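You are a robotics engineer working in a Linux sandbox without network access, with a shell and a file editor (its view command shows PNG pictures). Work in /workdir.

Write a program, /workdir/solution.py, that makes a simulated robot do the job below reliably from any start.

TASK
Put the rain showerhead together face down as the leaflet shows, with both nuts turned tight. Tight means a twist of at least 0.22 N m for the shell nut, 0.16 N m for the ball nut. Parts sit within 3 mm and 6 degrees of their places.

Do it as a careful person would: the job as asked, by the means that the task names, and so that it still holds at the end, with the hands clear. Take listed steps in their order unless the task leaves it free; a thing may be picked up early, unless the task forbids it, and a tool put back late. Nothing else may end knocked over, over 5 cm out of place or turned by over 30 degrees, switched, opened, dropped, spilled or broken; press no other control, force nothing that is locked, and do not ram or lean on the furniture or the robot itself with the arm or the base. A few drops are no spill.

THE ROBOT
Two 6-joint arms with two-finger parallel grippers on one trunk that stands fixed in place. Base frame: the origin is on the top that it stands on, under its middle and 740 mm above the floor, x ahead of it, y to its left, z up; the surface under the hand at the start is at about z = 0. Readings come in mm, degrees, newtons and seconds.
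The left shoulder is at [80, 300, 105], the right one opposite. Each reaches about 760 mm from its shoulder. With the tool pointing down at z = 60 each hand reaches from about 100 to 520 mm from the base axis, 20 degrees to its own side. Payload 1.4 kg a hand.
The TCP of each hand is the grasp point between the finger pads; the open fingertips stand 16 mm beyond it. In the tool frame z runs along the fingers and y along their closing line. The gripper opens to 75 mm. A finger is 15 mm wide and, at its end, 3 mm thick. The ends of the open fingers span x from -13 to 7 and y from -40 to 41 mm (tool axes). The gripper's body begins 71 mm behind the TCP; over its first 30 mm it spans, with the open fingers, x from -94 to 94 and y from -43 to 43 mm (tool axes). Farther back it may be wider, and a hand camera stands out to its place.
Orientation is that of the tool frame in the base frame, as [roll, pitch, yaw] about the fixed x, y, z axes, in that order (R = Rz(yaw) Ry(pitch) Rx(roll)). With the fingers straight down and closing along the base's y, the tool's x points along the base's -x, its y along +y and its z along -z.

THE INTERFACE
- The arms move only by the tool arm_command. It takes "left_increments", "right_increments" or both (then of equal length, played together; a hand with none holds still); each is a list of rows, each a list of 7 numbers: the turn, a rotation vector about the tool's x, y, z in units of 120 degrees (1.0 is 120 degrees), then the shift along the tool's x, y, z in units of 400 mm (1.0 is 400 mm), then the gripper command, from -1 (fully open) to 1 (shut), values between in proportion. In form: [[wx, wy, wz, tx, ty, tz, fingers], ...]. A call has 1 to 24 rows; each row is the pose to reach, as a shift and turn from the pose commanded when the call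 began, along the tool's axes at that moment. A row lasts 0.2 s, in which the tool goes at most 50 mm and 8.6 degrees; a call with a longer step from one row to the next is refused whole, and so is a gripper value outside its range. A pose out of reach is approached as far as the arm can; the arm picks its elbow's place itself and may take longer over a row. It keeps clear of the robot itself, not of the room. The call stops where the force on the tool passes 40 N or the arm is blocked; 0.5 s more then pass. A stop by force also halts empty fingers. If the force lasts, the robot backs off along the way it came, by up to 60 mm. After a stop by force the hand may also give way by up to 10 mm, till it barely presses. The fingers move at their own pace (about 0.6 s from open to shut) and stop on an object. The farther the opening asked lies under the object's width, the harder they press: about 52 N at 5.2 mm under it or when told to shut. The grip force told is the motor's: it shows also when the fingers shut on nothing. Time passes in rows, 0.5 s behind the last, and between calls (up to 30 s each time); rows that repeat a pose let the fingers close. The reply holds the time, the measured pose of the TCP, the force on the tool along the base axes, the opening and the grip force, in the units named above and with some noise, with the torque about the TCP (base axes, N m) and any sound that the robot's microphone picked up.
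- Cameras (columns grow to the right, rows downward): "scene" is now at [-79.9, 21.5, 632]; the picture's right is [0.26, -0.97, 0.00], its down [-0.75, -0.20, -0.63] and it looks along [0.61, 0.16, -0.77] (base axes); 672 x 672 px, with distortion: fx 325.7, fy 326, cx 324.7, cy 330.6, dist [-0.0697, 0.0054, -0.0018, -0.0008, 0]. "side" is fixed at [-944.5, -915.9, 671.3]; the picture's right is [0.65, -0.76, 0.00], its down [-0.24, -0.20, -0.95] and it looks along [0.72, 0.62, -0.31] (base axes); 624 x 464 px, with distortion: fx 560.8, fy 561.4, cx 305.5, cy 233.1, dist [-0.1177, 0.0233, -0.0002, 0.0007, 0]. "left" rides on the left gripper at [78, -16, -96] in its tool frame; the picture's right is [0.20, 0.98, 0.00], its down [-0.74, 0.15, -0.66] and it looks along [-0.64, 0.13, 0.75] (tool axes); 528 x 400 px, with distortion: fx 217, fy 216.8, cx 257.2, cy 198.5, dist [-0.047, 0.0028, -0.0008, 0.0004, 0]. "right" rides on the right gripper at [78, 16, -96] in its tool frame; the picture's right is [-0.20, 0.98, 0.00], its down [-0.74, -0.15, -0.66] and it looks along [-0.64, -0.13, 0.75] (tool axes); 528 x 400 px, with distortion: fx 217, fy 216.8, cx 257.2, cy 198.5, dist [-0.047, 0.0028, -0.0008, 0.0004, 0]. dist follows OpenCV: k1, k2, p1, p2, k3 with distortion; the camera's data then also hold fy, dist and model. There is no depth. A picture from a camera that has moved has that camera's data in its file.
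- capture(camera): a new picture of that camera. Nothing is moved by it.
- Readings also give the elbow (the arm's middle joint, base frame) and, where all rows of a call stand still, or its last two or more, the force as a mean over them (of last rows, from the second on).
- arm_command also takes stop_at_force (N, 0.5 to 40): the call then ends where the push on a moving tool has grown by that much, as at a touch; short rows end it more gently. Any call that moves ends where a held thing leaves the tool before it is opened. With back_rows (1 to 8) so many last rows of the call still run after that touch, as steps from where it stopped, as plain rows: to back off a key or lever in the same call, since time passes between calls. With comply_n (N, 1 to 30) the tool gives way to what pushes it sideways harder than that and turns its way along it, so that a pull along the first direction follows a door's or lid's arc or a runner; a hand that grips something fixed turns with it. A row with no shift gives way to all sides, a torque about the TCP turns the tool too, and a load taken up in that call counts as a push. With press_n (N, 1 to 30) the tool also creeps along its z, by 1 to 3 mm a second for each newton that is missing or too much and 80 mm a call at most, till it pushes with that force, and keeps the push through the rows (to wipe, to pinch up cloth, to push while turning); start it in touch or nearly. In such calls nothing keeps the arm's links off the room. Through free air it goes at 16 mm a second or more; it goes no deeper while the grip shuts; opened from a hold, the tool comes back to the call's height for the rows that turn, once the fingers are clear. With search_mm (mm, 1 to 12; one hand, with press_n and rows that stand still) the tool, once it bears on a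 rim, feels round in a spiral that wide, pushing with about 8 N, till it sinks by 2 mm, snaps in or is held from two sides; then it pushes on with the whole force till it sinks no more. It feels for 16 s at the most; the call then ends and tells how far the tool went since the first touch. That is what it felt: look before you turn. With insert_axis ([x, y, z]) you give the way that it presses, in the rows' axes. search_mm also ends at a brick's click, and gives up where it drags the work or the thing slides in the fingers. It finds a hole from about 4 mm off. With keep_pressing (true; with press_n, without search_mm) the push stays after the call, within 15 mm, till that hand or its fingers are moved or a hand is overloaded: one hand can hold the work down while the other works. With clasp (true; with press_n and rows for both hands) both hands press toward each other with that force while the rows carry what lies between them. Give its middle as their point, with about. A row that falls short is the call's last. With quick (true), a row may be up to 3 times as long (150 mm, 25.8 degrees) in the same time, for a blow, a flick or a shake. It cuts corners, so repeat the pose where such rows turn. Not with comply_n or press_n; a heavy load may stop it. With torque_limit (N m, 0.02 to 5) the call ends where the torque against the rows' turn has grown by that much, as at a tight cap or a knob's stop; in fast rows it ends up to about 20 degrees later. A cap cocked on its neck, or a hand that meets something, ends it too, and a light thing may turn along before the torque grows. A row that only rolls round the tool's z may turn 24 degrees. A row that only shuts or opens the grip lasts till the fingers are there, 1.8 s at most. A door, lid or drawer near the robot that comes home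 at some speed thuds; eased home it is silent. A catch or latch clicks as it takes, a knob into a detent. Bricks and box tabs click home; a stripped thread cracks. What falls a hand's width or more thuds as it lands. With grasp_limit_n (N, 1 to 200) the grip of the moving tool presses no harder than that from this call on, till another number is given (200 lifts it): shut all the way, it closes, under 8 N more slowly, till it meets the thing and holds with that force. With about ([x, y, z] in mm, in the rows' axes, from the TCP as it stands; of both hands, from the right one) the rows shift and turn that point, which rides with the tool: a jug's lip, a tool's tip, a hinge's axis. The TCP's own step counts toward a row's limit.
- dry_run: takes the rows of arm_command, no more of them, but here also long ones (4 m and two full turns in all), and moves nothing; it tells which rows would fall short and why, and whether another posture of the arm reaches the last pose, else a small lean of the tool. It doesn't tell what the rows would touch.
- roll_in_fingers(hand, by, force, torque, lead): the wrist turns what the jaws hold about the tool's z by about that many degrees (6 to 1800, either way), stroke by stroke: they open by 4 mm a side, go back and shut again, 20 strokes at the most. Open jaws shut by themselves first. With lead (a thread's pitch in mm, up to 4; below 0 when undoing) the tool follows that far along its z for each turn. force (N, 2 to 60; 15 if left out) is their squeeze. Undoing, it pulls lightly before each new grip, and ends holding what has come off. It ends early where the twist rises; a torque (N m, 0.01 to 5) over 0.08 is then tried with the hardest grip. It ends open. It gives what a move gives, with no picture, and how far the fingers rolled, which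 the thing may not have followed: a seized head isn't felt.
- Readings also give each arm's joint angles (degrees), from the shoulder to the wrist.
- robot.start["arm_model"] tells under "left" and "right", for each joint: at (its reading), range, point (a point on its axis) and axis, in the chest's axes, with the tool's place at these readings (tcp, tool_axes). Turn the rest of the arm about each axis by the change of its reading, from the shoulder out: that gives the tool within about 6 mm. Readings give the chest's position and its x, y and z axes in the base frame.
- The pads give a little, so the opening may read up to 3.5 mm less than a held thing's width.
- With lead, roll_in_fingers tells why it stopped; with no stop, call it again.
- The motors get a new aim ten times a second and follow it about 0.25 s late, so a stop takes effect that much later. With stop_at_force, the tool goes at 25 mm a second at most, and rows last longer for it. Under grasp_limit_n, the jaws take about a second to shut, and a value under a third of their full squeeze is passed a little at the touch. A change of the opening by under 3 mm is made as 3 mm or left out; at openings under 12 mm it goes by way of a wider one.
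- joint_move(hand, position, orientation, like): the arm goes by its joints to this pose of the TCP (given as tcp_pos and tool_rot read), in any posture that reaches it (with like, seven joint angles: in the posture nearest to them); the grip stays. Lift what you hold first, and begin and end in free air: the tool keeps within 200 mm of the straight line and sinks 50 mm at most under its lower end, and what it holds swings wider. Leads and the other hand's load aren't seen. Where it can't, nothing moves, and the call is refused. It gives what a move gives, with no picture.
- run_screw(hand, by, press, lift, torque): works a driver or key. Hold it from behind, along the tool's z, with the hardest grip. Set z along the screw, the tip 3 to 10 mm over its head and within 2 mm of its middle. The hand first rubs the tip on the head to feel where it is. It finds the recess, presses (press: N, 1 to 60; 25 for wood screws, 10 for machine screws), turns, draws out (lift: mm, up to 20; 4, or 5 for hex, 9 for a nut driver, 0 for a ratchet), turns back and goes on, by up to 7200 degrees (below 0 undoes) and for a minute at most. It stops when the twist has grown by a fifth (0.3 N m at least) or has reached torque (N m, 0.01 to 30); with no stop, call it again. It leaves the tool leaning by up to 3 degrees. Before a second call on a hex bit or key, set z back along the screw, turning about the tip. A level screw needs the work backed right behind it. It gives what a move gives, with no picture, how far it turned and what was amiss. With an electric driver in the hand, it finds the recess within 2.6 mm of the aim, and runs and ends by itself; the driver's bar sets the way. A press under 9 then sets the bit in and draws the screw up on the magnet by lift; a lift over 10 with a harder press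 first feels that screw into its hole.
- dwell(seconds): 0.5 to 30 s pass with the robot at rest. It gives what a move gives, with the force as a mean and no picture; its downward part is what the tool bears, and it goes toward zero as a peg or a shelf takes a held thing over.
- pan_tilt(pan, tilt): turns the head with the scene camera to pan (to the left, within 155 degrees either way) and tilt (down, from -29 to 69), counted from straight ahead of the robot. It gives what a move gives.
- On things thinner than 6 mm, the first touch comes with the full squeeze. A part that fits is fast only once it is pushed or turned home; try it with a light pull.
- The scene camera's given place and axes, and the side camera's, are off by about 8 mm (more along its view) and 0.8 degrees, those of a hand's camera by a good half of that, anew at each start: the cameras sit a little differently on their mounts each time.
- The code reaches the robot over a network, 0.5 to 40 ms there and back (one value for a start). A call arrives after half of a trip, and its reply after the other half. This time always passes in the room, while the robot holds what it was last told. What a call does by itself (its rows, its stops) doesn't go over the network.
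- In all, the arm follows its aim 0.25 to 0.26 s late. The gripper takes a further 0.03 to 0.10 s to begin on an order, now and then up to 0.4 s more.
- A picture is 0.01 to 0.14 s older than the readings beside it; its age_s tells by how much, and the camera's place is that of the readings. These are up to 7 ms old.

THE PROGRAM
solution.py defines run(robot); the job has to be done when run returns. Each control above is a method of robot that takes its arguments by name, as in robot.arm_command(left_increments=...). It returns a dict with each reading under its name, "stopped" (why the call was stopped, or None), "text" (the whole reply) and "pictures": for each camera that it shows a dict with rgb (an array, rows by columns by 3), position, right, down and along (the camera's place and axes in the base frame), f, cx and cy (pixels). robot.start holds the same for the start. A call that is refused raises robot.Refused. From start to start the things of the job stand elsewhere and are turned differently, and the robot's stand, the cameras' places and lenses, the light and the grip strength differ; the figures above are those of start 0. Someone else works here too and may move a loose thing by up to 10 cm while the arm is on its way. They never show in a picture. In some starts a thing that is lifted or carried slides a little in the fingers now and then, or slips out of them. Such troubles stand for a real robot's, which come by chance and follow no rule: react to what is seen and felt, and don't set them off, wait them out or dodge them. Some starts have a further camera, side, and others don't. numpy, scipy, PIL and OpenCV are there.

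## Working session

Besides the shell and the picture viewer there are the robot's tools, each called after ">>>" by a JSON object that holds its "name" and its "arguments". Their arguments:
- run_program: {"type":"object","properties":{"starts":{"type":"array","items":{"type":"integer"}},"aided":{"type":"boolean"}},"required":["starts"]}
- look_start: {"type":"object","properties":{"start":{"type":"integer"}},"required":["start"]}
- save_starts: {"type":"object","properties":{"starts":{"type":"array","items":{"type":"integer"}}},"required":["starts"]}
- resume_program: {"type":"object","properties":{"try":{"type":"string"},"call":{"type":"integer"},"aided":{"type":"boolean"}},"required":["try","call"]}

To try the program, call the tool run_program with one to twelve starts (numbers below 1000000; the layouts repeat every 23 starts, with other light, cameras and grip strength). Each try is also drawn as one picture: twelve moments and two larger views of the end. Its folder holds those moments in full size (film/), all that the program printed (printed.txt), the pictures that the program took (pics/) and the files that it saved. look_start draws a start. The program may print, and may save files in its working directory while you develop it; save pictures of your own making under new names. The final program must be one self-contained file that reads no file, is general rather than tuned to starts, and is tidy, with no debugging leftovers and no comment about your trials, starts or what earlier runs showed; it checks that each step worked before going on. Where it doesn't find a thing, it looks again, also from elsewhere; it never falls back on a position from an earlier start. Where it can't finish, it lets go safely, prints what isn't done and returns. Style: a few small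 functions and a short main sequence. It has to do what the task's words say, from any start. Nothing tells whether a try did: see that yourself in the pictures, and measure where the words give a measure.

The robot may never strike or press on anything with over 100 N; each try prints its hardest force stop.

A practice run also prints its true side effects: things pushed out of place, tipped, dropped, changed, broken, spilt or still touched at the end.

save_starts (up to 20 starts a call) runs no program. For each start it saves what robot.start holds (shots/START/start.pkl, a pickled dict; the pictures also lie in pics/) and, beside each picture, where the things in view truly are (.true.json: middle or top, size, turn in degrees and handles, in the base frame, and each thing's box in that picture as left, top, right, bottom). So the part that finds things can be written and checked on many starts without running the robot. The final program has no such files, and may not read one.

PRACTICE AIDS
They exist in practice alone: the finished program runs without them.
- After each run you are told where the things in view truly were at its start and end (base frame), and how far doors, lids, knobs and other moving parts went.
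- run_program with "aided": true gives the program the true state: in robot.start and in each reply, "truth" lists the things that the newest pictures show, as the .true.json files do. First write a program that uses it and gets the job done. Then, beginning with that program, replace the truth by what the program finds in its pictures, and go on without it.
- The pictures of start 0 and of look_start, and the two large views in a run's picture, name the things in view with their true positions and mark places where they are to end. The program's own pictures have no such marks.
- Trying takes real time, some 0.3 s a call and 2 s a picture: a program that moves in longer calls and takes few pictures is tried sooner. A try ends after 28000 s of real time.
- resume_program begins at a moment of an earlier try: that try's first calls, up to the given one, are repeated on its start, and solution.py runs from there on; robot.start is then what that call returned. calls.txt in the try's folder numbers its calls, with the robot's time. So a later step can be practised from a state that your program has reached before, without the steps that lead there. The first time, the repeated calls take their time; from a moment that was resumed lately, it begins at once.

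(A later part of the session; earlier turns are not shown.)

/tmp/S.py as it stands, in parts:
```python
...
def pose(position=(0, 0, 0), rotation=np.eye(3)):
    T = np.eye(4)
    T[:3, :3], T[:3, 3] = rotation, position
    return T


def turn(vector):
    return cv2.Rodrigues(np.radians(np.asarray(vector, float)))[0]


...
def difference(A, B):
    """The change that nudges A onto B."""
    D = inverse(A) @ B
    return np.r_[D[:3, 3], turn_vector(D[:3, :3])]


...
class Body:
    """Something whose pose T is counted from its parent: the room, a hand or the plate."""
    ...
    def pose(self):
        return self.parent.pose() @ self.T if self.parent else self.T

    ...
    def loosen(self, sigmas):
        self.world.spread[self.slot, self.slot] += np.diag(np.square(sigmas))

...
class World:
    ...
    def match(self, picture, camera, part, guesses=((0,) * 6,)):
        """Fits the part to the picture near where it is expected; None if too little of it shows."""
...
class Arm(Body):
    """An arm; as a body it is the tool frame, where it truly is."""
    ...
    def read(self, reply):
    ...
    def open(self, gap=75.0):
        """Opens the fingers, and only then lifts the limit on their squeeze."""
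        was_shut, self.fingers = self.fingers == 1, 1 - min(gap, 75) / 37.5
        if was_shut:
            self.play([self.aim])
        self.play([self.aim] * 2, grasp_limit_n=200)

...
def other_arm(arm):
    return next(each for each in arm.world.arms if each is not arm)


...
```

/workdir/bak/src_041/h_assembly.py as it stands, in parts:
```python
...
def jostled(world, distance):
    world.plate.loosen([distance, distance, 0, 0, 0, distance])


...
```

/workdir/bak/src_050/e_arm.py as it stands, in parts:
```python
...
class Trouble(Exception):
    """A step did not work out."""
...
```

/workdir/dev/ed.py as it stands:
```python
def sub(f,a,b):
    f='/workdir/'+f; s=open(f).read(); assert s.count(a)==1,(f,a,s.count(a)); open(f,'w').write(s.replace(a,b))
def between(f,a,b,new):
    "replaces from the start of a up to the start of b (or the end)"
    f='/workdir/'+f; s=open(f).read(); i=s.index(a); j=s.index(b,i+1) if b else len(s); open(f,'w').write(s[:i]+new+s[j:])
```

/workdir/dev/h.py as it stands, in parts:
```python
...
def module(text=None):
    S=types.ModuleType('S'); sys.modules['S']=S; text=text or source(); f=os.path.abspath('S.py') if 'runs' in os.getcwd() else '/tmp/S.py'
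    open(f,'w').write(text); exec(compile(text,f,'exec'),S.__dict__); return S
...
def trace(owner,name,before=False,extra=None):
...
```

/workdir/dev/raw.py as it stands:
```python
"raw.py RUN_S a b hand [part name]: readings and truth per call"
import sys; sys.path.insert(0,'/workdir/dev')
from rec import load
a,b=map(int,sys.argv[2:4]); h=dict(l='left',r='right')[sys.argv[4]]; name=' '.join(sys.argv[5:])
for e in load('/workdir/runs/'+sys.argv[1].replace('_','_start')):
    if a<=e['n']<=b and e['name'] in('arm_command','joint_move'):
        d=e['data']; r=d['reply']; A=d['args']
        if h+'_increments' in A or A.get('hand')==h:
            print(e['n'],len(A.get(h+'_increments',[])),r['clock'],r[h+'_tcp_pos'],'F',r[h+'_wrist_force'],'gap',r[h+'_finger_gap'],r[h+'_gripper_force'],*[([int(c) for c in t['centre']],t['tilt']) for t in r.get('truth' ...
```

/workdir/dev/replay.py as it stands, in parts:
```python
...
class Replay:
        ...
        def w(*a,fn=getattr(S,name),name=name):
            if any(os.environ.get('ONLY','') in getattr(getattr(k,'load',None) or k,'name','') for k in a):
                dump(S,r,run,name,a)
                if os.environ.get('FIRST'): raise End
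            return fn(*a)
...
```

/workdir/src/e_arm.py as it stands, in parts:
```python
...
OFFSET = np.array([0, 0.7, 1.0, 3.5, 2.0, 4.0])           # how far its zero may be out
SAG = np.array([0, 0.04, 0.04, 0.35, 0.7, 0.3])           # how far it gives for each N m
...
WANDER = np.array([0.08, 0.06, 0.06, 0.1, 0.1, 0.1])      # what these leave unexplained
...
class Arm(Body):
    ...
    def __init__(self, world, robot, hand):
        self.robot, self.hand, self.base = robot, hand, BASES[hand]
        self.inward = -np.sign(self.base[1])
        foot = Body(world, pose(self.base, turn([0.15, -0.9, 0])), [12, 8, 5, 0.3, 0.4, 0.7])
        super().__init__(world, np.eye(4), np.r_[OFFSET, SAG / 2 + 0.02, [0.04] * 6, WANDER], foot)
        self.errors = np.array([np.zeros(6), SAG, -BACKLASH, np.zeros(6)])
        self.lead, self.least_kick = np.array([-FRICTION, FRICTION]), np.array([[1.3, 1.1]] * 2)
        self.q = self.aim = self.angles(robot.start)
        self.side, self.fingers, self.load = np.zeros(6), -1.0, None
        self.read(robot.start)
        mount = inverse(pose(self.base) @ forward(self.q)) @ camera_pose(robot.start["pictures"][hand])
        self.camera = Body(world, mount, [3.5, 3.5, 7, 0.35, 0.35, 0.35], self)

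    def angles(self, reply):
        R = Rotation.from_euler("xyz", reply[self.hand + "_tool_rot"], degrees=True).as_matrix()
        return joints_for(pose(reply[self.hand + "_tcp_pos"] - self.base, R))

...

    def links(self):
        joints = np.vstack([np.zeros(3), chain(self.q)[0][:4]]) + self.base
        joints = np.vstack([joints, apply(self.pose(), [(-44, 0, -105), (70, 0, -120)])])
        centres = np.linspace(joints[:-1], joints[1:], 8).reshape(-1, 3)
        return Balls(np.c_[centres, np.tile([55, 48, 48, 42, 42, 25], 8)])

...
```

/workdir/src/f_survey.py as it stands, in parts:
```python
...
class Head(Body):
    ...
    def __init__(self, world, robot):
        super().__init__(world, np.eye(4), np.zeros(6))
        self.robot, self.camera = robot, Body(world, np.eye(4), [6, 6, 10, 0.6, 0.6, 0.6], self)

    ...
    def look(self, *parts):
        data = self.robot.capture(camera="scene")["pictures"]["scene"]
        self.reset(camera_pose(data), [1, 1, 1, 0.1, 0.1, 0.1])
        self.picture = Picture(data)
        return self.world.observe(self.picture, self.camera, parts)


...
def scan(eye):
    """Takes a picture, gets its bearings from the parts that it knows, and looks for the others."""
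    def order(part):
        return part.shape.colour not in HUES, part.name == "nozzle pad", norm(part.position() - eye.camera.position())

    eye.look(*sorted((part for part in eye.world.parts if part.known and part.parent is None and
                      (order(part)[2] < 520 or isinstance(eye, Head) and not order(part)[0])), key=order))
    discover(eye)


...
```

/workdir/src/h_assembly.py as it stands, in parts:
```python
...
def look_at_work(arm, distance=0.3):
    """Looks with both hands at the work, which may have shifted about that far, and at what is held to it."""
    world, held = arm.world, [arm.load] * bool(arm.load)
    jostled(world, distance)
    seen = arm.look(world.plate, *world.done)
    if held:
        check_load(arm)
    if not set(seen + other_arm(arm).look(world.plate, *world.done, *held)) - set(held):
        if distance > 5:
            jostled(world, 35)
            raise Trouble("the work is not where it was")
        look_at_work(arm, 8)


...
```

```bash
cd /workdir/dev && ./T 052_70 345 385 200; ./T 052_71 108 215 190
```

```text
 345 356 dip R [391.2 -318.9 26.9] [2.9 0. 16. ] = 0.84 [1] [0.7 0.3 0.6] [-2.2 -0.3 2. ] 
 346 359 shut R 6 [1] 11.90 5.80
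 346 359 take_hold = R [11]
 348 360 load 0.78/2/69 [-0.6 -0. -0.3 -0.2 1.2 1.5]
 349 365 travel R [230.7 -53.9 56.4] [1] [-2.3 -0.8 -2.2]
 351 368 travel L [262.5 155.3 101.4] [2] [0.1 1.7 -0.6]
 351 368 watch L 9 [2] [-75.4 207.7 131.2]
 352 368 look R faplat:0.60/2 #jering:0.39/0 nopad:0.69/1 nopad:0.77/1 nopad:0.66/2
 352 368 load 0.62/5/69 0.62/4/69 0.62/4/69 [0.2 -0.3 -0.5 -0.3 0.1 -0.5]
 353 368 look L faplat:0.75/2 jering:0.65/1 nopad:0.69/3 nopad:0.47/4 nopad:0.79/1 nopad:0.80/0 nopad:0.88/5
 353 368 >insert R nozzle_pad 300
 355 370 look R faplat:0.57/1 jering:0.45/0 nopad:0.58/0 nopad:0.72/1 nopad:0.69/1
 355 370 load 0.56/3/69 0.58/3/69 0.74/6/21 [-2.2 2.1 -0.8 13.7 15.1 0.2]
 356 370 look L faplat:0.74/2 jering:0.61/1 nopad:0.73/2 nopad:0.66/3 nopad:0.79/0 nopad:0.84/1 #nopad:0.31/2
 362 378 dip R [235.1 -48.3 39.3] [6.8 0.1 29.5] 8 = -0.77 [1] [-0.9 0.5 -1.8] [-2.9 -5.3 4.3] nozzle pad: est [236.7 -49.1 18. ] tilt 0.5 true [238 -51 20] y-86 t18
 364 381 press R [235.1 -48.3 39.3] [6.8 0.1 29.5] 6 = -1.10 [2] [-0.9 0.1 -1.9] nozzle pad: est [236.6 -49.5 18. ] tilt 0.5 true [238 -51 20] y-86 t18
 365 381 look R faplat:0.53/3 jering:0.45/2 nopad:0.69/0 nopad:0.72/2 nopad:0.59/8
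 365 381 load 0.53/7/53 0.53/7/53 0.61/7/57 [0.8 -0.1 -0.2 -0.8 -1. -2.4]
 366 381 look L faplat:0.82/2 jering:0.65/1 nopad:0.75/2 nopad:0.76/4 nopad:0.81/0 nopad:0.82/1 nopad:0.56/15
 366 381 !insert Trouble('the nozzle pad has turned in the fingers')
 366 381 >recover . nozzle_pad
 369 384 travel L [249.3 316.6 140. ] [2] [-0.2 -0.2 -0.7]
 370 388 >set_down R [307.2 -179.4 0. ]
 371 391 travel R [305.6 -180. 57.7] [1] [-1.5 0.7 -1.4]
 372 391 load #0.32/3/71 #0.37/3/71 0.65/3/69 [0.7 -0.6 2.4 -9.3 -11.5 0.4]
 374 394 dip R [299.5 -182.9 29. ] [6.3 -0.6 29.6] 2 = -0.89 [1] [-1. 0.1 0.1] [-5. -0.8 1.3] nozzle pad: est [306.9 -179.4 8.9] tilt 0.4 true [304 -182 10] y-115 t1
 378 398 look R nopad:0.81/1
 380 401 travel R [249.3 -316.6 140. ] [2] [-0.5 1.2 0.9]
 382 401 look S faplat:0.75/0
 382 401 >search .
 382 401 >fit nozzle_pad nozzle_pad

 108 134 look R faplat:0.88/1
 108 134 load 0.83/5/118 [0.2 -0.3 -0.3 -0. -0.1 -0.1]
 109 134 look L #faplat:0.31/16 #jering:0.36/5
 109 134 >insert R jet_ring 60
 111 136 look R faplat:0.83/0
 111 136 load 0.83/4/118 [0.2 -0.2 -0.2 -0.1 -0.1 -0.2]
 112 136 look L #faplat:0.30/13 #jering:0.50/29
 119 144 dip R [229.6 -0.6 96. ] [0. -0.1 20.5] 9 = -3.06 [1] [-3.1 0.2 0.4] [-4. -5.5 2.5] jet ring: est [231.6 3.5 77.1] tilt 0.6 true [229 1 80] y21 t4
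 121 147 press R [229.6 -0.6 96. ] [0. -0.1 20.5] 6 = -2.95 [2] [-2.8 0.1 0.8] jet ring: est [231.2 3.7 77.4] tilt 0.5 true [229 1 80] y21 t4
 122 147 look R faplat:0.81/1
 122 147 load 0.90/13/104 0.89/7/104 [0.5 -0.9 1. -4.9 -0.7 -1. ]
 123 147 look L #faplat:0.31/17 #jering:0.38/11
 125 149 look R faplat:0.82/1
 125 149 load 0.85/1/113 [0.1 -0.2 -0.3 -0.3 0.1 -0. ]
 126 149 look L #faplat:0.31/17 #jering:0.39/13/c0.8
 133 157 dip R [230.5 -1.3 95.5] [-1.4 -0.5 20. ] 9 = -7.29 [1] [-7.3 -0.1 0.1] [-2.5 -5.2 3.3] jet ring: est [231.7 2.5 72.9] tilt 1.3 true [229 -2 77] y17 t22
 134 157 look R faplat:0.79/1
 134 157 load #0.40/11/100 #0.42/8/100 0.65/6/78 [0.9 -0.5 2.5 -15.3 -17.7 -1.2]
 135 157 look L #faplat:0.31/14 #jering:0.41/26/c0.8
 135 157 !insert Trouble('the jet ring has turned in the fingers')
 135 157 >recover . jet_ring
 138 161 travel L [249.3 316.6 140. ] [2] [-1.9 1.6 0.4]
 139 164 >set_down R [300.5 -166.7 0. ]
 140 167 travel R [302.3 -166.8 42.8] [1] [-0. 2. -2.]
 141 167 load 0.75/4/121 [-0.3 0.2 1.5 -0.5 -0.3 0.1]
 143 170 dip R [302.8 -166.6 16.3] [-2.1 -0.1 16.3] 2 = 2.51 [1] [3.8 2.5 -0.4] [-4.1 -2.1 4.9] jet ring: est [303.9 -165.4 6.7] tilt 1.2 true [301 -168 7] y-15 t3
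 147 174 look R jering:0.68/2
 149 177 travel R [249.3 -316.6 140. ] [2] [-0.3 0.8 3.2]
 149 177 >search .
 149 177 >fit jet_ring jet_ring
 150 177 choose_grasp jet_ring (15,25,0,35,-10) . = (7.51,28.72,15,R) [1]
 150 177 >take_hold jet_ring (7.51,28.72,15,R)
 152 179 travel R [300.9 -167.8 56. ] [2] [0. -2. -1.9]
 154 180 look R faplat:0.84/3 nopad:0.83/1
 154 180 look R jering:0.85/0
 156 182 look R jering:0.81/0
 158 185 dip R [302.3 -166.2 19.7] [1.2 0. 16. ] = -1.16 [1] [-1.2 -0.6 0.4] [-3.2 -1.3 0.1] 
 159 188 shut R 8 [1] 44.90 6.00
 159 188 take_hold = R [9]
 161 189 load 0.90/2/118 [0.4 -0.3 -0.4 -0.1 -0.7 -0. ]
 163 193 travel R [229.6 -0.3 108.7] [2] [0.8 0.5 0.7]
 165 196 travel L [409.6 167.7 125. ] [2] [0.6 -2.1 1.9]
 165 196 watch L 76 [2] [136.6 288.3 159.8]
 166 196 look R faplat:0.89/0
 166 196 load 0.84/1/117 [0.2 -0.2 -0.3 -0.2 -0.2 -0. ]
 167 196 look L #faplat:0.30/16 #jering:0.36/4
 167 196 >insert R jet_ring 60
 169 198 look R faplat:0.82/0
 169 198 load 0.86/1/117 [0.2 -0.2 -0.2 -0.1 -0.1 -0. ]
 170 198 look L #faplat:0.30/17 #jering:0.36/14/c0.7
 180 210 dip R [229.5 -0.8 94.3] [-0.5 -0.2 19. ] 9 = -3.57 [1] [-3.6 0.2 -0.1] [-1.9 -4.6 1.7] jet ring: est [232. 3.4 76.5] tilt 0.7 true [230 0 79] y20 t3
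 182 213 press R [229.5 -0.8 94.3] [-0.5 -0.2 19. ] 6 = -3.52 [2] [-3.4 0.3 0.1] jet ring: est [231.9 3.5 76.7] tilt 0.7 true [230 0 79] y20 t4
 183 213 look R faplat:0.77/1
 183 213 load 0.88/12/101 0.88/2/101 [0.6 -0.7 0.3 -4.3 -4.5 -0.6]
 184 213 look L #faplat:0.30/17 #jering:0.35/20
 184 213 >slide_home R jet_ring 60
 186 216 look R faplat:0.56/1
 186 216 load 0.46/13/73 0.62/12/73 #0.45/9/53 [0. 0. 0. 0. 0. 0.]
 187 216 look L #faplat:0.24/11 #jering:0.40/11/c0.7
 190 220 press R [229.4 0.3 25.1] [-1.5 -0.3 19. ] 7 = 0.21 [2] [0.6 1.2 -0.8] jet ring: est [232.5 4.4 11.1] tilt 0.5 true [230 0 18] y21 t5
 192 222 >inspect R jet_ring jet_ring
 194 224 look R faplat:0.69/0
 195 224 look L #faplat:0.26/11
 195 224 find_in_place jet_ring jet_ring [0] (4.57,5.54,6.57) TRUE r 1.0 z [3.0, 12.0] y21 t0 plate [230.0, 0.0] y-17
 195 224 !fit Trouble('the jet ring does not sit right')
 195 224 >recover . jet_ring
 198 231 travel L [249.3 316.6 140. ] [2] [-0.6 0.3 0. ]
 202 238 travel R [249.3 -316.6 140. ] [2] [0.8 0.4 -0.6]
 204 240 travel L [274.5 151.6 124.9] [2] [-1.2 -0.2 -2. ]
 204 240 watch L 76 [2] [-76.4 206. 157.2]
 206 242 travel R [262. -153.8 130.2] [2] [-0.7 -1.5 1.4]
 206 242 watch R 76 [2] [-75.7 -208.9 159.3]
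 207 242 look R faplat:0.86/0
 208 242 look L #faplat:0.80/38
 208 242 find_in_place jet_ring jet_ring [0] (0.91,1.15,0.65) TRUE r 1.0 z [3.0, 12.0] y21 t0 plate [230.0, 0.0] y-17
 208 242 >search .
 210 248 travel L [249.3 316.6 140. ] [2] [3.1 -1. 2.7]
 212 250 travel R [249.3 -316.6 140. ] [2] [0.4 -1.6 2. ]
 212 250 >fit jet_ring jet_ring
 212 250 CHECKPOINT 212 nozzle pad
 212 250 >fit nozzle_pad nozzle_pad
 215 250 choose_grasp nozzle_pad (15,25,0,35,-10) . = (14.64,-2.58,0,R) [3]
 215 250 >take_hold nozzle_pad (14.64,-2.58,0,R)
```

```bash
cd /workdir/dev && ./T 052_71 0 108 210 | grep -v "travel\|choose\|take_hold\|shut" | head -75; ./T 052_71 215 300 190 | grep "look L" ; ./T 052_66 519 560 220
```

```text
 0 0 CHECKPOINT 0 jet ring
 0 0 >survey .
 14 12 FOUND face plate: est [431.6 -171.7 38. ] tilt 0.0 true [421 -174 38] y-58 t0
 14 12 FOUND nozzle pad: est [405.1 -337.7 9.7] tilt 0.0 true [394 -339 10] y-171 t0
 14 12 FOUND nozzle pad: est [226.3 -264.7 9.7] tilt 0.0 true [218 -267 10] y-56 t0
 14 12 FOUND spreader disc: est [194.3 84.3 7.1] tilt 0.0 true [186 81 7] y-148 t0
 14 12 FOUND stem seal: est [592.2 -324.8 3.8] tilt 0.0 true [580 -326 4] y-156 t0
 14 12 FOUND back shell: est [419. 141.2 17.1] tilt 0.0 true [408 136 17] y178 t0
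 14 12 FOUND shell nut: est [523.2 14.2 5.2] tilt 0.0 true [511 11 5] y8 t0
 14 12 FOUND flow limiter: est [223.5 -404.3 5.6] tilt 0.0 true [215 -405 6] y3 t0
 14 12 FOUND ball joint: est [195.1 -142.4 19.3] tilt 0.0 true [185 -144 20] y115 t0
 14 12 FOUND inlet strainer: est [452.3 2.5 7.6] tilt 0.0 true [439 -1 8] y158 t0
 16 12 look S instra:0.64/1 shnut:0.90/0 nopad:0.77/0
 16 12 FOUND ball nut: est [396.9 328.1 15.9] tilt 0.0 true [390 324 16] y-3 t0
 18 12 look S instra:0.64/0 fllimi:0.83/0 shnut:0.87/0 stseal:0.82/2 nopad:0.76/0 nopad:0.76/0
 21 23 look L shnut:0.83/1 spdisc:0.92/9 banut:0.86/14 bashel:0.68/22
 21 23 FOUND nozzle pad: est [445.6 -374.8 9.7] tilt 0.0 true [448 -426 10] y-6 t0
 23 26 look L spdisc:0.93/11 bashel:0.87/2 banut:0.91/9 faplat:0.67/19
 25 30 look L #instra:0.72/41 #bashel:0.80/29 #spdisc:0.90/34 bajoin:0.80/12
 27 33 look L #banut:0.34/14 #bashel:0.35/12
 32 37 look R shnut:0.97/1 nopad:0.99/0 nopad:0.86/5 #nopad:0.27/16/c0.6 bajoin:0.89/2 faplat:0.83/2 spdisc:0.90/4
 32 37 FOUND ball seat: est [560.4 -444.1 4.6] tilt 0.0 true [550 -451 5] y145 t0
 34 40 look R fllimi:0.98/1 nopad:0.74/0 bajoin:0.71/1 spdisc:0.90/3 faplat:0.73/0 bashel:0.92/3
 34 40 FOUND jet ring: est [292.4 -494.5 4.2] tilt 0.0 true [282 -498 4] y-83 t0
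 34 40 FOUND nozzle pad: est [489.1 -539.3 9.8] tilt 0.0 true [479 -548 10] y-82 t0
 34 40 FOUND nozzle pad: est [361.3 -635.6 9.8] tilt 0.0 true [348 -641 10] y177 t0
 36 44 look R instra:0.65/0 shnut:0.93/5 bajoin:0.87/1 faplat:0.89/0 spdisc:0.88/1 bashel:0.93/2
 38 48 look R fllimi:0.93/5 stseal:0.79/0 baseat:0.88/0 nopad:0.84/1 #nopad:0.24/18/c0.6 nopad:0.96/0 nopad:0.89/0 faplat:0.88/1 jering:0.87/0
 38 48 FOUND nozzle pad: est [651.1 -579.2 9.8] tilt 0.0 true [643 -585 10] y163 t0
 40 50 >search .
 42 50 look S nopad:0.77/0 nopad:0.75/0 #nopad:0.09/22/c0.0 nopad:0.81/1 stseal:0.86/0 shnut:0.89/0 fllimi:0.88/0 instra:0.58/0
 42 50 >move spreader_disc .
 49 56 look L bashel:0.78/9
 49 56 look L spdisc:0.85/10
 51 58 look L spdisc:0.89/1
 55 64 dip L [183.9 86. 23.4] [1.2 0. 16. ] = 0.39 [1] [0.4 -0.3 0.3] [-1.2 1.5 1.2] 
 58 67 load 0.90/0/292 [-0.2 0. 0.1 -0.2 0.2 0.2]
 58 67 >set_down L [258.5 275.6 0. ]
 62 72 load #0.72/30/292 #0.72/29/292 #0.72/30/292 [0. 0. 0. 0. 0. 0.]
 64 76 dip L [255.2 274.9 21.3] [2.2 -0.2 21.4] 2 = 0.37 [1] [0.5 -0.7 -0.9] [-5.4 0.8 3.6] spreader disc: est [257.9 274.9 7.4] tilt 0.3 true [247 274 7] y-72 t0
 68 80 look L spdisc:0.93/1
 68 80 >move face_plate .
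 75 86 look R faplat:0.87/0
 77 88 look R faplat:0.81/0
 79 91 dip R [421.3 -171.4 72.4] [1.2 0. 16. ] = 2.93 [1] [2.9 0.6 -0.1] [-2. -1. 1.9] 
 80 92 dip R [421.3 -171.4 72.4] [1.2 0. 16. ] = 0.01 [1] [-0. 0.6 -0.2] [-1.6 -0.2 1.1] 
 83 95 load 0.76/0/382 [0. 0.3 0.4 0.3 -0.3 0.1]
 83 95 >set_down R [230. 0. 0.]
 85 100 load 0.70/0/380 0.68/0/380 0.68/1/380 [-0.1 -0.1 0.2 -0.1 0.2 -0.1]
 88 104 dip R [228.8 -2.1 69.6] [14.9 0.4 68. ] 2 = 0.64 [1] [0.4 3.6 -0.9] [-2.5 -4.3 -0.2] face plate: est [232.5 2.5 38.6] tilt 0.6 true [230 1 38] y-17 t0
 92 109 look R faplat:0.87/0
 92 109 >fit jet_ring jet_ring
 95 115 look R nopad:0.92/1 #nopad:0.22/14/c0.5
 95 115 look R jering:0.84/0
 97 117 look R jering:0.84/0
 100 120 dip R [287.3 -495.3 19.7] [1.2 0. 16. ] = 1.25 [1] [1.4 -0.8 0.3] [-1.1 2.6 1.3] 
 103 125 load 0.91/5/118 [0.7 -0.4 -0.4 -0.4 -1. -0. ]
 107 134 watch L 76 [2] [136.9 288.1 157.2]
 108 134 look R faplat:0.88/1
 108 134 load 0.83/5/118 [0.2 -0.3 -0.3 -0. -0.1 -0.1]

 232 269 look L #faplat:0.57/27 jering:0.76/10 nopad:0.79/4
 236 272 look L faplat:0.58/13 jering:0.85/1 nopad:0.80/1
 240 274 look L faplat:0.65/5 jering:0.86/1 nopad:0.76/4
 247 281 look L faplat:0.67/5 jering:0.87/0
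 265 307 look L faplat:0.72/19 jering:0.91/0 nopad:0.80/10 nopad:0.82/5
 268 309 look L faplat:0.72/4 jering:0.87/0 nopad:0.76/4 nopad:0.82/2
 273 313 look L faplat:0.76/3 jering:0.92/0 nopad:0.71/4 nopad:0.90/6
 280 320 look L faplat:0.73/3 jering:0.87/0 nopad:0.76/3
 299 350 look L #faplat:0.61/26 jering:0.58/14 nopad:0.76/1 nopad:0.76/17 nopad:0.82/12
 520 518 travel L [233.2 400. 150. ] [2] [-0. 0.9 0.1]
 521 518 look L instra:0.73/2 bajoin:0.83/1 bashel:0.80/5
 521 518 FOUND spreader disc: est [379.8 432.4 7. ] tilt 0.0 true [381 431 7] y166 t0
 523 523 travel L [249.3 316.6 140. ] [2] [-0.1 -1.2 -0.9]
 523 523 >fit spreader_disc spreader_disc
 523 523 >examine spreader_disc [0. 0. 1.]
 524 523 choose_grasp spreader_disc (15,25,0,35,42) . = (8.98,22.49,15,L) [1]
 526 526 travel L [376.8 431.4 60.3] [2] [0.3 -3.7 -0.6]
 527 526 look L instra:0.80/0
 527 526 choose_grasp spreader_disc (15,25,0,35,42) . = (20.47,-67.51,15,L) [0]
 528 534 travel L [378.5 435.2 59.8] [1] [-1.7 -1.4 -1.9]
 529 534 look L instra:0.91/0 shnut:0.97/0 banut:0.89/2
 529 534 LIES spreader disc: est [380.5 433. 7. ] tilt 0.0 true [381 431 7] y166 t0 t0d0:366 t9d120:37 t9d60:27 t9d180:27 t9d-120:27 t9d0:18
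 529 534 choose_grasp spreader_disc (15,25,0,35,-10) . = (9.42,22.54,15,L) [0]
 529 534 >take_hold spreader_disc (9.42,22.54,15,L)
 530 542 travel L [377.5 432.3 59.4] [1] [-0.3 -2.4 -3.3]
 532 542 look L instra:0.81/0
 532 542 look L spdisc:0.93/0
 534 544 look L spdisc:0.93/0
 536 547 dip L [378. 431.5 21.3] [1.2 0. 16. ] = -0.24 [1] [-0.3 0.1 0.3] [-2.5 -1.3 1. ] 
 537 549 shut L 30 [1] 38.70 29.50
 537 549 take_hold = L [8]
 539 550 load 0.91/0/290 [0. -0.1 0.3 -0.3 -0.1 -0.1]
 543 558 travel L [228.7 -0.2 111.4] [4] [-4.7 1.5 -0.9]
 545 561 travel R [399.9 -155.5 127.4] [2] [-1.9 5. -1.8]
 545 561 watch R 75 [2] [125.6 -267.2 155.8]
 546 561 look L faplat:0.67/3 nopad:0.68/2 nopad:0.58/2
 546 561 load 0.87/0/291 [-0. -0. 0. -0. 0. 0.]
 547 561 look R faplat:0.79/1 jering:0.82/0 nopad:0.84/0 nopad:0.79/0 nopad:0.86/0 nopad:0.68/2 nopad:0.85/1 nopad:0.95/0 spdisc:0.93/1
 547 561 >insert L spreader_disc 300
 550 564 look L faplat:0.56/2 nopad:0.80/1 nopad:0.79/3
 550 564 load 0.89/0/291 [0. 0. 0. 0.1 -0.1 0. ]
 551 564 look R faplat:0.81/0 jering:0.83/0 nopad:0.82/1 nopad:0.84/0 nopad:0.88/0 nopad:0.73/2 nopad:0.83/1 nopad:0.88/0 spdisc:0.97/2
 556 570 dip L [228.7 0.5 96.6] [2.6 -0.1 21.6] 9 = -9.15 [1] [-9.2 0.3 0.1] [-2.2 3. -1. ] spreader disc: est [230.3 -1.4 73. ] tilt 1.4 true [231 -4 73] y86 t1
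 557 570 look L faplat:0.63/1 nopad:0.70/13 nopad:0.87/8
 557 570 load 0.88/0/277 [0.1 0.1 0.1 0.2 -0.3 0. ]
 558 570 look R faplat:0.75/4 jering:0.78/0 nopad:0.96/1 nopad:0.79/0 nopad:0.72/3 nopad:0.71/3 nopad:0.81/1 nopad:0.88/0 spdisc:0.88/14
 558 570 >slide_home L spreader_disc 300
 560 573 look L faplat:0.76/1 nopad:0.95/1
 560 573 load 0.91/4/226 [0.4 0.4 -0.5 0.1 -0.1 0. ]
```

```bash
cd /workdir/dev && python - <<'E'
import glob,re,numpy as np
for d in sorted(glob.glob('/workdir/runs/04[78]_start*')+glob.glob('/workdir/runs/052_start*')):
    L=open(d+'/trace.txt').read().split('\n'); S={'L':[],'R':[]}; blind=[]; n=0
    for l in L:
        t=l.split()
        if len(t)>4 and t[2]=='look' and t[3] in 'LR':
            m=[(x[0]=='#',float(x.split(':')[1].split('/')[0]),float(x.split('/')[1])) for x in t[4:]]; n+=1
            S[t[3]]+=[s for b,a,s in m if a>.65]
            if all(b for b,_,_ in m) and any('faplat' in x for x in t): blind.append(t[0]+t[3])
    print(d[14:],*[f'{h}: med {np.median(s):.0f} >12:{np.sum(np.array(s)>12)} >25:{np.sum(np.array(s)>25)} of {len(s)}' for h,s in S.items()],'blind',*blind[:14])
E
```

```text
047_start26 L: med 1 >12:0 >25:0 of 306 R: med 1 >12:1 >25:0 of 324 blind
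047_start32 L: med 1 >12:5 >25:0 of 296 R: med 1 >12:1 >25:0 of 335 blind 470L
047_start36 L: med 1 >12:1 >25:0 of 358 R: med 1 >12:4 >25:1 of 337 blind
047_start41 L: med 1 >12:5 >25:0 of 365 R: med 1 >12:5 >25:1 of 376 blind
047_start42 L: med 1 >12:1 >25:0 of 92 R: med 1 >12:1 >25:0 of 91 blind
047_start43 L: med 1 >12:1 >25:0 of 291 R: med 1 >12:3 >25:1 of 318 blind
047_start44 L: med 1 >12:4 >25:1 of 354 R: med 1 >12:4 >25:1 of 383 blind 686L
047_start45 L: med 1 >12:3 >25:3 of 295 R: med 1 >12:4 >25:0 of 363 blind
047_start60 L: med 1 >12:1 >25:0 of 202 R: med 1 >12:5 >25:1 of 189 blind
047_start62 L: med 1 >12:3 >25:1 of 360 R: med 1 >12:3 >25:1 of 316 blind 689L
048_start42 L: med 1 >12:1 >25:0 of 322 R: med 1 >12:1 >25:0 of 292 blind
048_start46 L: med 1 >12:2 >25:0 of 210 R: med 1 >12:9 >25:5 of 350 blind 611R
048_start47 L: med 1 >12:0 >25:0 of 324 R: med 1 >12:2 >25:0 of 315 blind
048_start48 L: med 1 >12:3 >25:0 of 253 R: med 1 >12:6 >25:1 of 356 blind 562L 565L
048_start49 L: med 1 >12:3 >25:0 of 254 R: med 1 >12:10 >25:5 of 376 blind
048_start50 L: med 1 >12:5 >25:2 of 284 R: med 1 >12:0 >25:0 of 333 blind
048_start51 L: med 1 >12:3 >25:1 of 354 R: med 1 >12:1 >25:1 of 382 blind
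048_start52 L: med 1 >12:10 >25:1 of 402 R: med 1 >12:6 >25:1 of 346 blind 641R
048_start53 L: med 1 >12:5 >25:2 of 372 R: med 1 >12:4 >25:0 of 332 blind 609L
048_start54 L: med 1 >12:0 >25:0 of 347 R: med 1 >12:3 >25:1 of 359 blind 538L 549R
048_start60 L: med 1 >12:4 >25:1 of 326 R: med 1 >12:9 >25:0 of 294 blind 607L 751L
052_start26 L: med 1 >12:4 >25:0 of 373 R: med 1 >12:6 >25:3 of 367 blind
052_start42 L: med 1 >12:2 >25:1 of 333 R: med 1 >12:1 >25:0 of 300 blind
052_start64 L: med 1 >12:1 >25:0 of 324 R: med 1 >12:3 >25:2 of 314 blind
052_start65 L: med 1 >12:1 >25:0 of 312 R: med 1 >12:3 >25:1 of 374 blind
052_start66 L: med 1 >12:2 >25:0 of 380 R: med 1 >12:2 >25:0 of 370 blind
052_start67 L: med 1 >12:2 >25:0 of 354 R: med 1 >12:2 >25:0 of 304 blind
052_start68 L: med 1 >12:5 >25:0 of 345 R: med 1 >12:5 >25:0 of 373 blind
052_start69 L: med 1 >12:1 >25:0 of 366 R: med 1 >12:4 >25:0 of 371 blind
052_start70 L: med 1 >12:3 >25:2 of 343 R: med 1 >12:1 >25:1 of 227 blind 147R 152R 626R 772L
052_start71 L: med 1 >12:11 >25:4 of 332 R: med 1 >12:8 >25:0 of 364 blind 109L 112L 123L 126L 135L 167L 170L 184L 187L 195L 208L 634R 775L
052_start72 L: med 1 >12:2 >25:0 of 354 R: med 1 >12:1 >25:0 of 369 blind
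```

```bash
cd /workdir/dev && cat > r71.py <<'E'
from replay import *
run='/workdir/runs/052_start71'; S=module(open(run+'/S.py').read()); r=Replay(run); S.print=lambda *a:0
learn=S.World.learn
def l(w,b,o,T,I,tug=0):
    learn(w,b,o,T,I,tug); a=w.arms[0]
    if o is a.camera and (r.n<70 or r.n%40==0): print(r.n,getattr(b,'name','hand')[:8],'mount',S.difference(a.m0,a.camera.T),'foot',S.difference(S.pose(a.base),a.parent.T),'off',a.errors[0],'sag',a.errors[1]*10)
S.World.learn=l
init=S.Arm.__init__
def i(s,*a): init(s,*a); s.m0=s.camera.T
S.Arm.__init__=i
try: S.run(r)
except End: pass
E
python r71.py | sed 's/  */ /g' | head -70
```

```text
3 hand mount [ -3.1 3.1 -10.8 -0.1 0.1 -0.2] foot [ 0. 0. 0. 0.1 -0.9 0. ] off [0. 0. 0. 0. 0. 0.] sag [0. 0.4 0.4 3.5 7. 3. ]
4 hand mount [ -3.3 3.1 -10.8 -0.1 0.2 -0.2] foot [ 0. 0. 0. 0.1 -0.9 0. ] off [0. 0. 0. 0. 0. 0.] sag [0. 0.4 0.4 3.5 7. 3. ]
21 shell nu mount [ -3.3 3.1 -10.8 -0.1 0.2 -0.2] foot [-1.1 1.4 1.3 0.1 -0.9 0.1] off [ 0. -0. -0. 2.6 0.2 -0.7] sag [0. 0.4 0.4 3.5 7. 3. ]
21 spreader mount [ -3.3 3.1 -10.8 -0.1 0.2 -0.2] foot [15.3 0.8 -1.2 0.2 -0.8 -0.2] off [ 0. 0.4 0.3 1.9 -0.7 1. ] sag [0. 0.5 0.4 3.5 7. 3. ]
21 ball nut mount [ -3.4 3.1 -10.8 -0.1 0.2 -0.2] foot [18.4 -0.6 0.6 0.1 -0.9 -0.6] off [ 0. 0.3 0.2 2.6 -1.5 0.7] sag [0. 0.5 0.4 3.5 7. 3. ]
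21 back she mount [ -3.2 3. -10.8 -0.2 0.1 -0.2] foot [17.6 4.5 0.7 -0.1 -0.9 -1.6] off [ 0. 0.2 0.1 3. -2. -0.9] sag [0. 0.4 0.4 3.5 7. 3. ]
21 nozzle p mount [ -3.2 3. -10.8 -0.2 0.1 -0.2] foot [17.7 5.9 0.4 -0.1 -0.9 -1.7] off [ 0. 0.2 0.1 3. -2. -1. ] sag [0. 0.4 0.4 3.5 7. 3. ]
23 spreader mount [ -3. 3.5 -10.9 0. 0. -0.2] foot [12.1 7.6 2.8 0. -0.8 -2. ] off [ 0. 1. -0.3 2. -1.8 -1.3] sag [0. 0.5 0.4 3. 6. 3. ]
23 back she mount [ -2.8 3.5 -11. 0.1 -0. -0.2] foot [12.4 8.2 3. 0.1 -0.8 -1.9] off [ 0. 1. -0.2 2. -1.8 -1.3] sag [0. 0.5 0.4 2.7 5.9 3. ]
23 ball nut mount [ -2.6 3.7 -11. 0.1 -0.1 -0.2] foot [14.7 6.8 2. 0.1 -0.8 -2. ] off [ 0. 0.6 0.1 1.9 -1.7 -1.1] sag [0. 0.4 0.4 2.4 5.9 3. ]
23 face pla mount [ -2.2 3.8 -11.1 0.2 -0.3 -0.2] foot [15.7 12.1 0.8 -0.2 -0.8 -2.8] off [ 0. 0.2 0.2 1.9 -1.9 -2.4] sag [0. 0.4 0.4 2.1 6. 3. ]
25 ball joi mount [ -2.8 4.1 -11. 0.3 -0. -0.2] foot [16.7 10. 0.4 -0.3 -0.8 -2.5] off [ 0. 0. 0.3 1.9 -1.9 -2. ] sag [0. 0.4 0.4 0.8 7.3 3. ]
49 back she mount [ -2.7 4.1 -11. 0.3 -0.1 -0.2] foot [17.8 5.9 -5.6 -0.4 -0.7 -3.1] off [ 0. 0.2 -1.2 3.2 -2.1 -1.7] sag [0. 0.5 0.3 0.7 7. 3. ]
49 spreader mount [ -2.7 4.1 -11. 0.3 -0.1 -0.2] foot [19.2 5.9 -7.7 -0.4 -1. -3.1] off [ 0. 0.3 -1.4 3.5 -2. -1.7] sag [0. 0.5 0.3 0.1 6.3 3. ]
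51 spreader mount [ -2.7 4.1 -11. 0.3 -0.1 -0.2] foot [19.3 5.9 -7.8 -0.4 -1.1 -3.1] off [ 0. 0.3 -1.4 3.6 -2. -1.7] sag [0. 0.5 0.3 0.1 6.2 3. ]
58 spreader mount [ -2.7 4.1 -11. 0.3 -0.1 -0.2] foot [19.3 5.9 -7.9 -0.4 -1. -3.1] off [ 0. 0.3 -1.4 3.6 -2. -1.7] sag [0. 0.5 0.3 0. 6.2 3. ]
68 spreader mount [ -2.7 4.1 -11. 0.3 -0.1 -0.2] foot [19.4 5.6 -8. -0.4 -1. -3.2] off [ 0. 0.2 -1.4 3.6 -2. -1.7] sag [ 0. 0.5 0.3 -0.1 5.9 3. ]
240 face pla mount [ -3.6 4.4 -11.1 0.4 0.3 -0.2] foot [21.1 3. -5.1 0.1 -1. -2.4] off [ 0. -0.9 -0.1 2.7 -1.5 -0.4] sag [0. 0.5 0.7 0.2 3.2 3. ]
240 jet ring mount [ -3.6 4.4 -11.1 0.4 0.3 -0.2] foot [21.2 3. -5. 0.1 -1. -2.4] off [ 0. -0.9 -0.1 2.6 -1.5 -0.4] sag [0. 0.5 0.7 0.2 3.2 3. ]
240 nozzle p mount [ -3.6 4.4 -11.1 0.4 0.3 -0.2] foot [21.1 3. -4.9 0.1 -1. -2.4] off [ 0. -0.9 -0.1 2.6 -1.4 -0.4] sag [0. 0.5 0.7 0.2 3.2 3. ]
280 face pla mount [ -3.6 4.3 -11.1 0.4 0.3 -0.2] foot [21.9 2.2 -4.4 0.3 -1.1 -2.2] off [ 0. -1. 0.1 2.5 -1.3 -0. ] sag [ 0. 0.5 0.8 -0.9 1.9 3. ]
280 jet ring mount [ -3.6 4.3 -11.1 0.3 0.3 -0.2] foot [21.9 2.2 -4.4 0.3 -1.1 -2.2] off [ 0. -1. 0.1 2.5 -1.3 -0. ] sag [ 0. 0.5 0.8 -0.9 1.9 3. ]
280 nozzle p mount [ -3.6 4.3 -11.1 0.3 0.3 -0.2] foot [21.9 2.2 -4.5 0.3 -1.1 -2.2] off [ 0. -1. 0.1 2.5 -1.3 -0. ] sag [ 0. 0.5 0.8 -0.9 1.8 3. ]
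280 nozzle p mount [ -3.6 4.3 -11.1 0.3 0.3 -0.2] foot [21.9 2.2 -4.6 0.3 -1.1 -2.2] off [ 0. -1. 0.1 2.5 -1.3 -0. ] sag [ 0. 0.5 0.8 -0.9 1.8 3. ]
640 inlet st mount [ -4.1 4.3 -10.5 0.4 0.5 -0.3] foot [13.7 -2.8 4.4 -0.1 -1.2 -0.8] off [ 0. 0.7 0.8 0.3 -1.1 2. ] sag [ 0. 0.6 0.7 1.7 -4.4 3. ]
640 shell nu mount [ -4.1 4.3 -10.5 0.4 0.5 -0.3] foot [13.7 -2.8 4.4 -0.1 -1.2 -0.8] off [ 0. 0.7 0.8 0.3 -1.1 2. ] sag [ 0. 0.5 0.7 1.6 -4.4 3. ]
680 shell nu mount [ -4.1 4.3 -10.6 0.4 0.5 -0.3] foot [13.9 -2.7 4.4 -0.1 -1.1 -0.8] off [ 0. 0.7 0.8 0.2 -1.1 2. ] sag [ 0. 0.5 0.8 1.8 -4.2 3. ]
680 back she mount [ -3.9 4. -10.6 0.3 0.4 -0.3] foot [13.7 -2.6 4.3 -0. -1.1 -0.8] off [ 0. 0.7 0.8 0.3 -1.1 2. ] sag [ 0. 0.5 0.8 1.6 -2.6 3. ]
800 face pla mount [ -3.9 3.7 -10.6 0.1 0.4 -0.3] foot [13.6 -2.5 4.1 -0. -1. -0.8] off [ 0. 0.8 0.7 0.5 -1.1 2. ] sag [ 0. 0.4 0.8 0.7 -0.2 3. ]
800 back she mount [ -3.9 3.7 -10.6 0.1 0.4 -0.3] foot [13.6 -2.5 4.1 -0. -1. -0.8] off [ 0. 0.8 0.6 0.5 -1.1 2. ] sag [ 0. 0.4 0.8 0.7 -0.1 3. ]
800 shell nu mount [ -3.9 3.7 -10.6 0.1 0.4 -0.3] foot [13.6 -2.5 4.1 -0. -1. -0.8] off [ 0. 0.8 0.6 0.5 -1.1 2. ] sag [ 0. 0.4 0.8 0.7 -0.1 3. ]
800 flow lim mount [ -3.9 3.7 -10.6 0.1 0.4 -0.3] foot [13.6 -2.5 4.1 -0. -1. -0.8] off [ 0. 0.8 0.6 0.5 -1.1 2. ] sag [ 0. 0.4 0.8 0.7 -0. 3. ]
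```

```bash
cd /workdir/dev && python see.py 052_start71 21:all 23:all 25:all 27:all size=520 n=2 && python raw.py 052_71 19 27 l | head -20 | cut -c1-220
```

```text
20 8 22.6 [281.5, 238.3, 145.8] F [-5.1, 2.0, -4.6] gap 75.0 0.1
22 10 25.6 [233.1, 137.4, 149.2] F [3.9, -2.9, 2.7] gap 75.0 0.0
24 13 29.5 [297.8, 180.5, 150.6] F [3.2, -2.9, 4.0] gap 75.0 0.1
26 14 33.2 [325.0, 320.0, 150.4] F [-5.1, -1.2, -4.5] gap 75.0 0.0
```

View /workdir/m1.png

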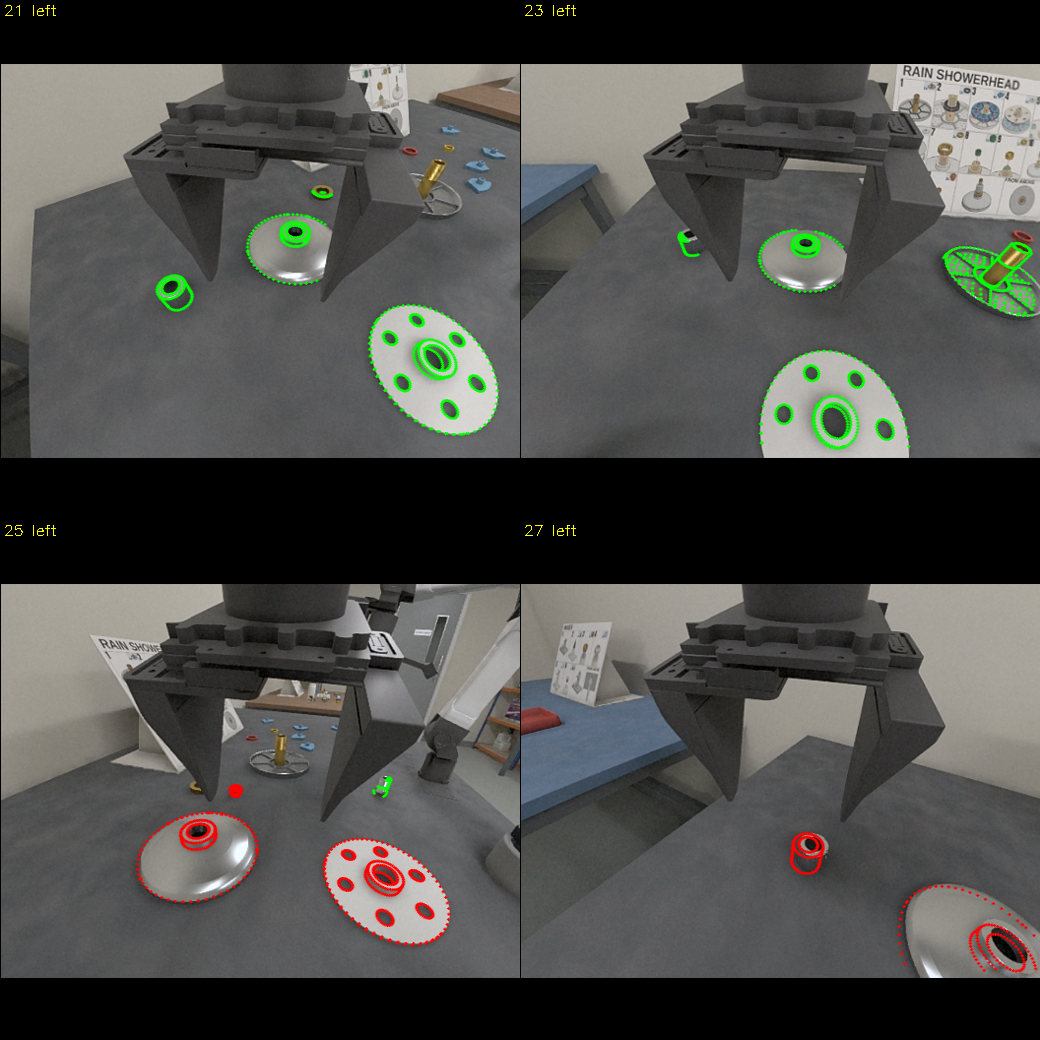

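```bash
cd /workdir/dev && python - <<'E'
from ed import *
e='src/e_arm.py'
sub(e,'''        foot = Body(world, pose(self.base, turn([0.15, -0.9, 0])), [12, 8, 5, 0.3, 0.4, 0.7])
        super().__init__(world, np.eye(4), np.r_[OFFSET, SAG / 2 + 0.02, [0.04] * 6, WANDER], foot)
''','''        foot = Body(world, pose(self.base, turn([0.15, -0.9, 0])), np.zeros(6))
        super().__init__(world, np.eye(4), np.zeros(24), foot)
        self.doubt(1)
''')
sub(e,'''    def angles(self, reply):''','''    def doubt(self, share):
        """Allows for that share of the errors that such an arm may have."""
        self.parent.loosen(share * np.array([12, 8, 5, 0.3, 0.4, 0.7]))
        self.loosen(share * np.r_[OFFSET, SAG / 2 + 0.02, [0.04] * 6, WANDER])

    def angles(self, reply):''')
sub(e,'''    def links(self):''','''    def regain_bearings(self, *parts):
        """For parts that weren't found where expected: if one shows clearly near by, it is the arm that is out."""
        world, spread = self.world, self.world.spread.copy()
        self.doubt(0.5)
        for part in parts:
            found = world.match(self.picture, self.camera, part)
            if found and found.good and found.agreement > 0.7 and len(found.marks) > 100:
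                return world.learn(part, self.camera, found.T, found.information, found.tug)
        world.spread = spread

    def links(self):''')
sub('src/f_survey.py','''    eye.look(*sorted((part for part in eye.world.parts if part.known and part.parent is None and
                      (order(part)[2] < 520 or isinstance(eye, Head) and not order(part)[0])), key=order))
''','''    known = sorted((part for part in eye.world.parts if part.known and part.parent is None and
                    (order(part)[2] < 520 or isinstance(eye, Head) and not order(part)[0])), key=order)
    if not eye.look(*known) and isinstance(eye, Arm):
        eye.regain_bearings(*known)
''')
sub('src/h_assembly.py','''    if not set(seen + other_arm(arm).look(world.plate, *world.done, *held)) - set(held):
        if distance > 5:
            jostled(world, 35)
            raise Trouble("the work is not where it was")
        look_at_work(arm, 8)
''','''    if set(other_arm(arm).look(world.plate, *world.done, *held)) - set(held):
        return
    if seen:
        other_arm(arm).regain_bearings(world.plate, *world.done)
    elif distance < 5.5:
        look_at_work(arm, 8)
    else:
        jostled(world, 35)
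        raise Trouble("the work is not where it was")
''')
E
cat > r71.py <<'E'
"replays with the NEW code while the calls agree"
from replay import *
import h
run='/workdir/runs/'+sys.argv[1]; S=module(); r=Replay(run); S.print=lambda *a:0
os.makedirs('/tmp/rr',exist_ok=True); os.chdir('/tmp/rr')
rb=S.Arm.regain_bearings
def l(a,*p):
    T=a.camera.pose(); rb(a,*p); print(r.n,a.hand,'regain',S.difference(T,a.camera.pose()),'foot',S.difference(S.pose(a.base),a.parent.T),'off',a.errors[0])
S.Arm.regain_bearings=l
ob=S.World.observe; ma=S.World.match; ms=[]
def m(w,*a):
    f=ma(w,*a); f and ms.append(f'{a[2].name[-4:]}:{f.agreement:.2f}/{f.surprise:.0f}/{len(f.marks)}'); return f
def o(w,pic,cam,*a):
    ms.clear(); s=ob(w,pic,cam,*a)
    if cam is w.arms[0].camera: print(r.n,*ms)
    return s
S.World.match=m; S.World.observe=o
try: S.run(r)
except End: pass
E
python r71.py 052_start71 | sed 's/  */ /g' | head -30
```

```text
3
4
21 nut:0.83/1/25 disc:0.92/9/372 nut:0.86/14/120 hell:0.68/22/171
23 disc:0.93/11/275 hell:0.87/2/177 nut:0.91/9/44 late:0.67/19/379
25 iner:0.72/41/87 hell:0.80/29/194 disc:0.90/34/371 oint:0.80/12/46
27 nut:0.34/14/119 hell:0.35/12/125
27 left regain [ 8. -1.3 -3.8 -0. 0.8 0.7] foot [10.7 12.2 0.5 -0.3 -0.8 -2.4] off [ 0. -0. 0.3 2.7 -2.7 -1.9]
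diverged 48 joint_move arm_command
```

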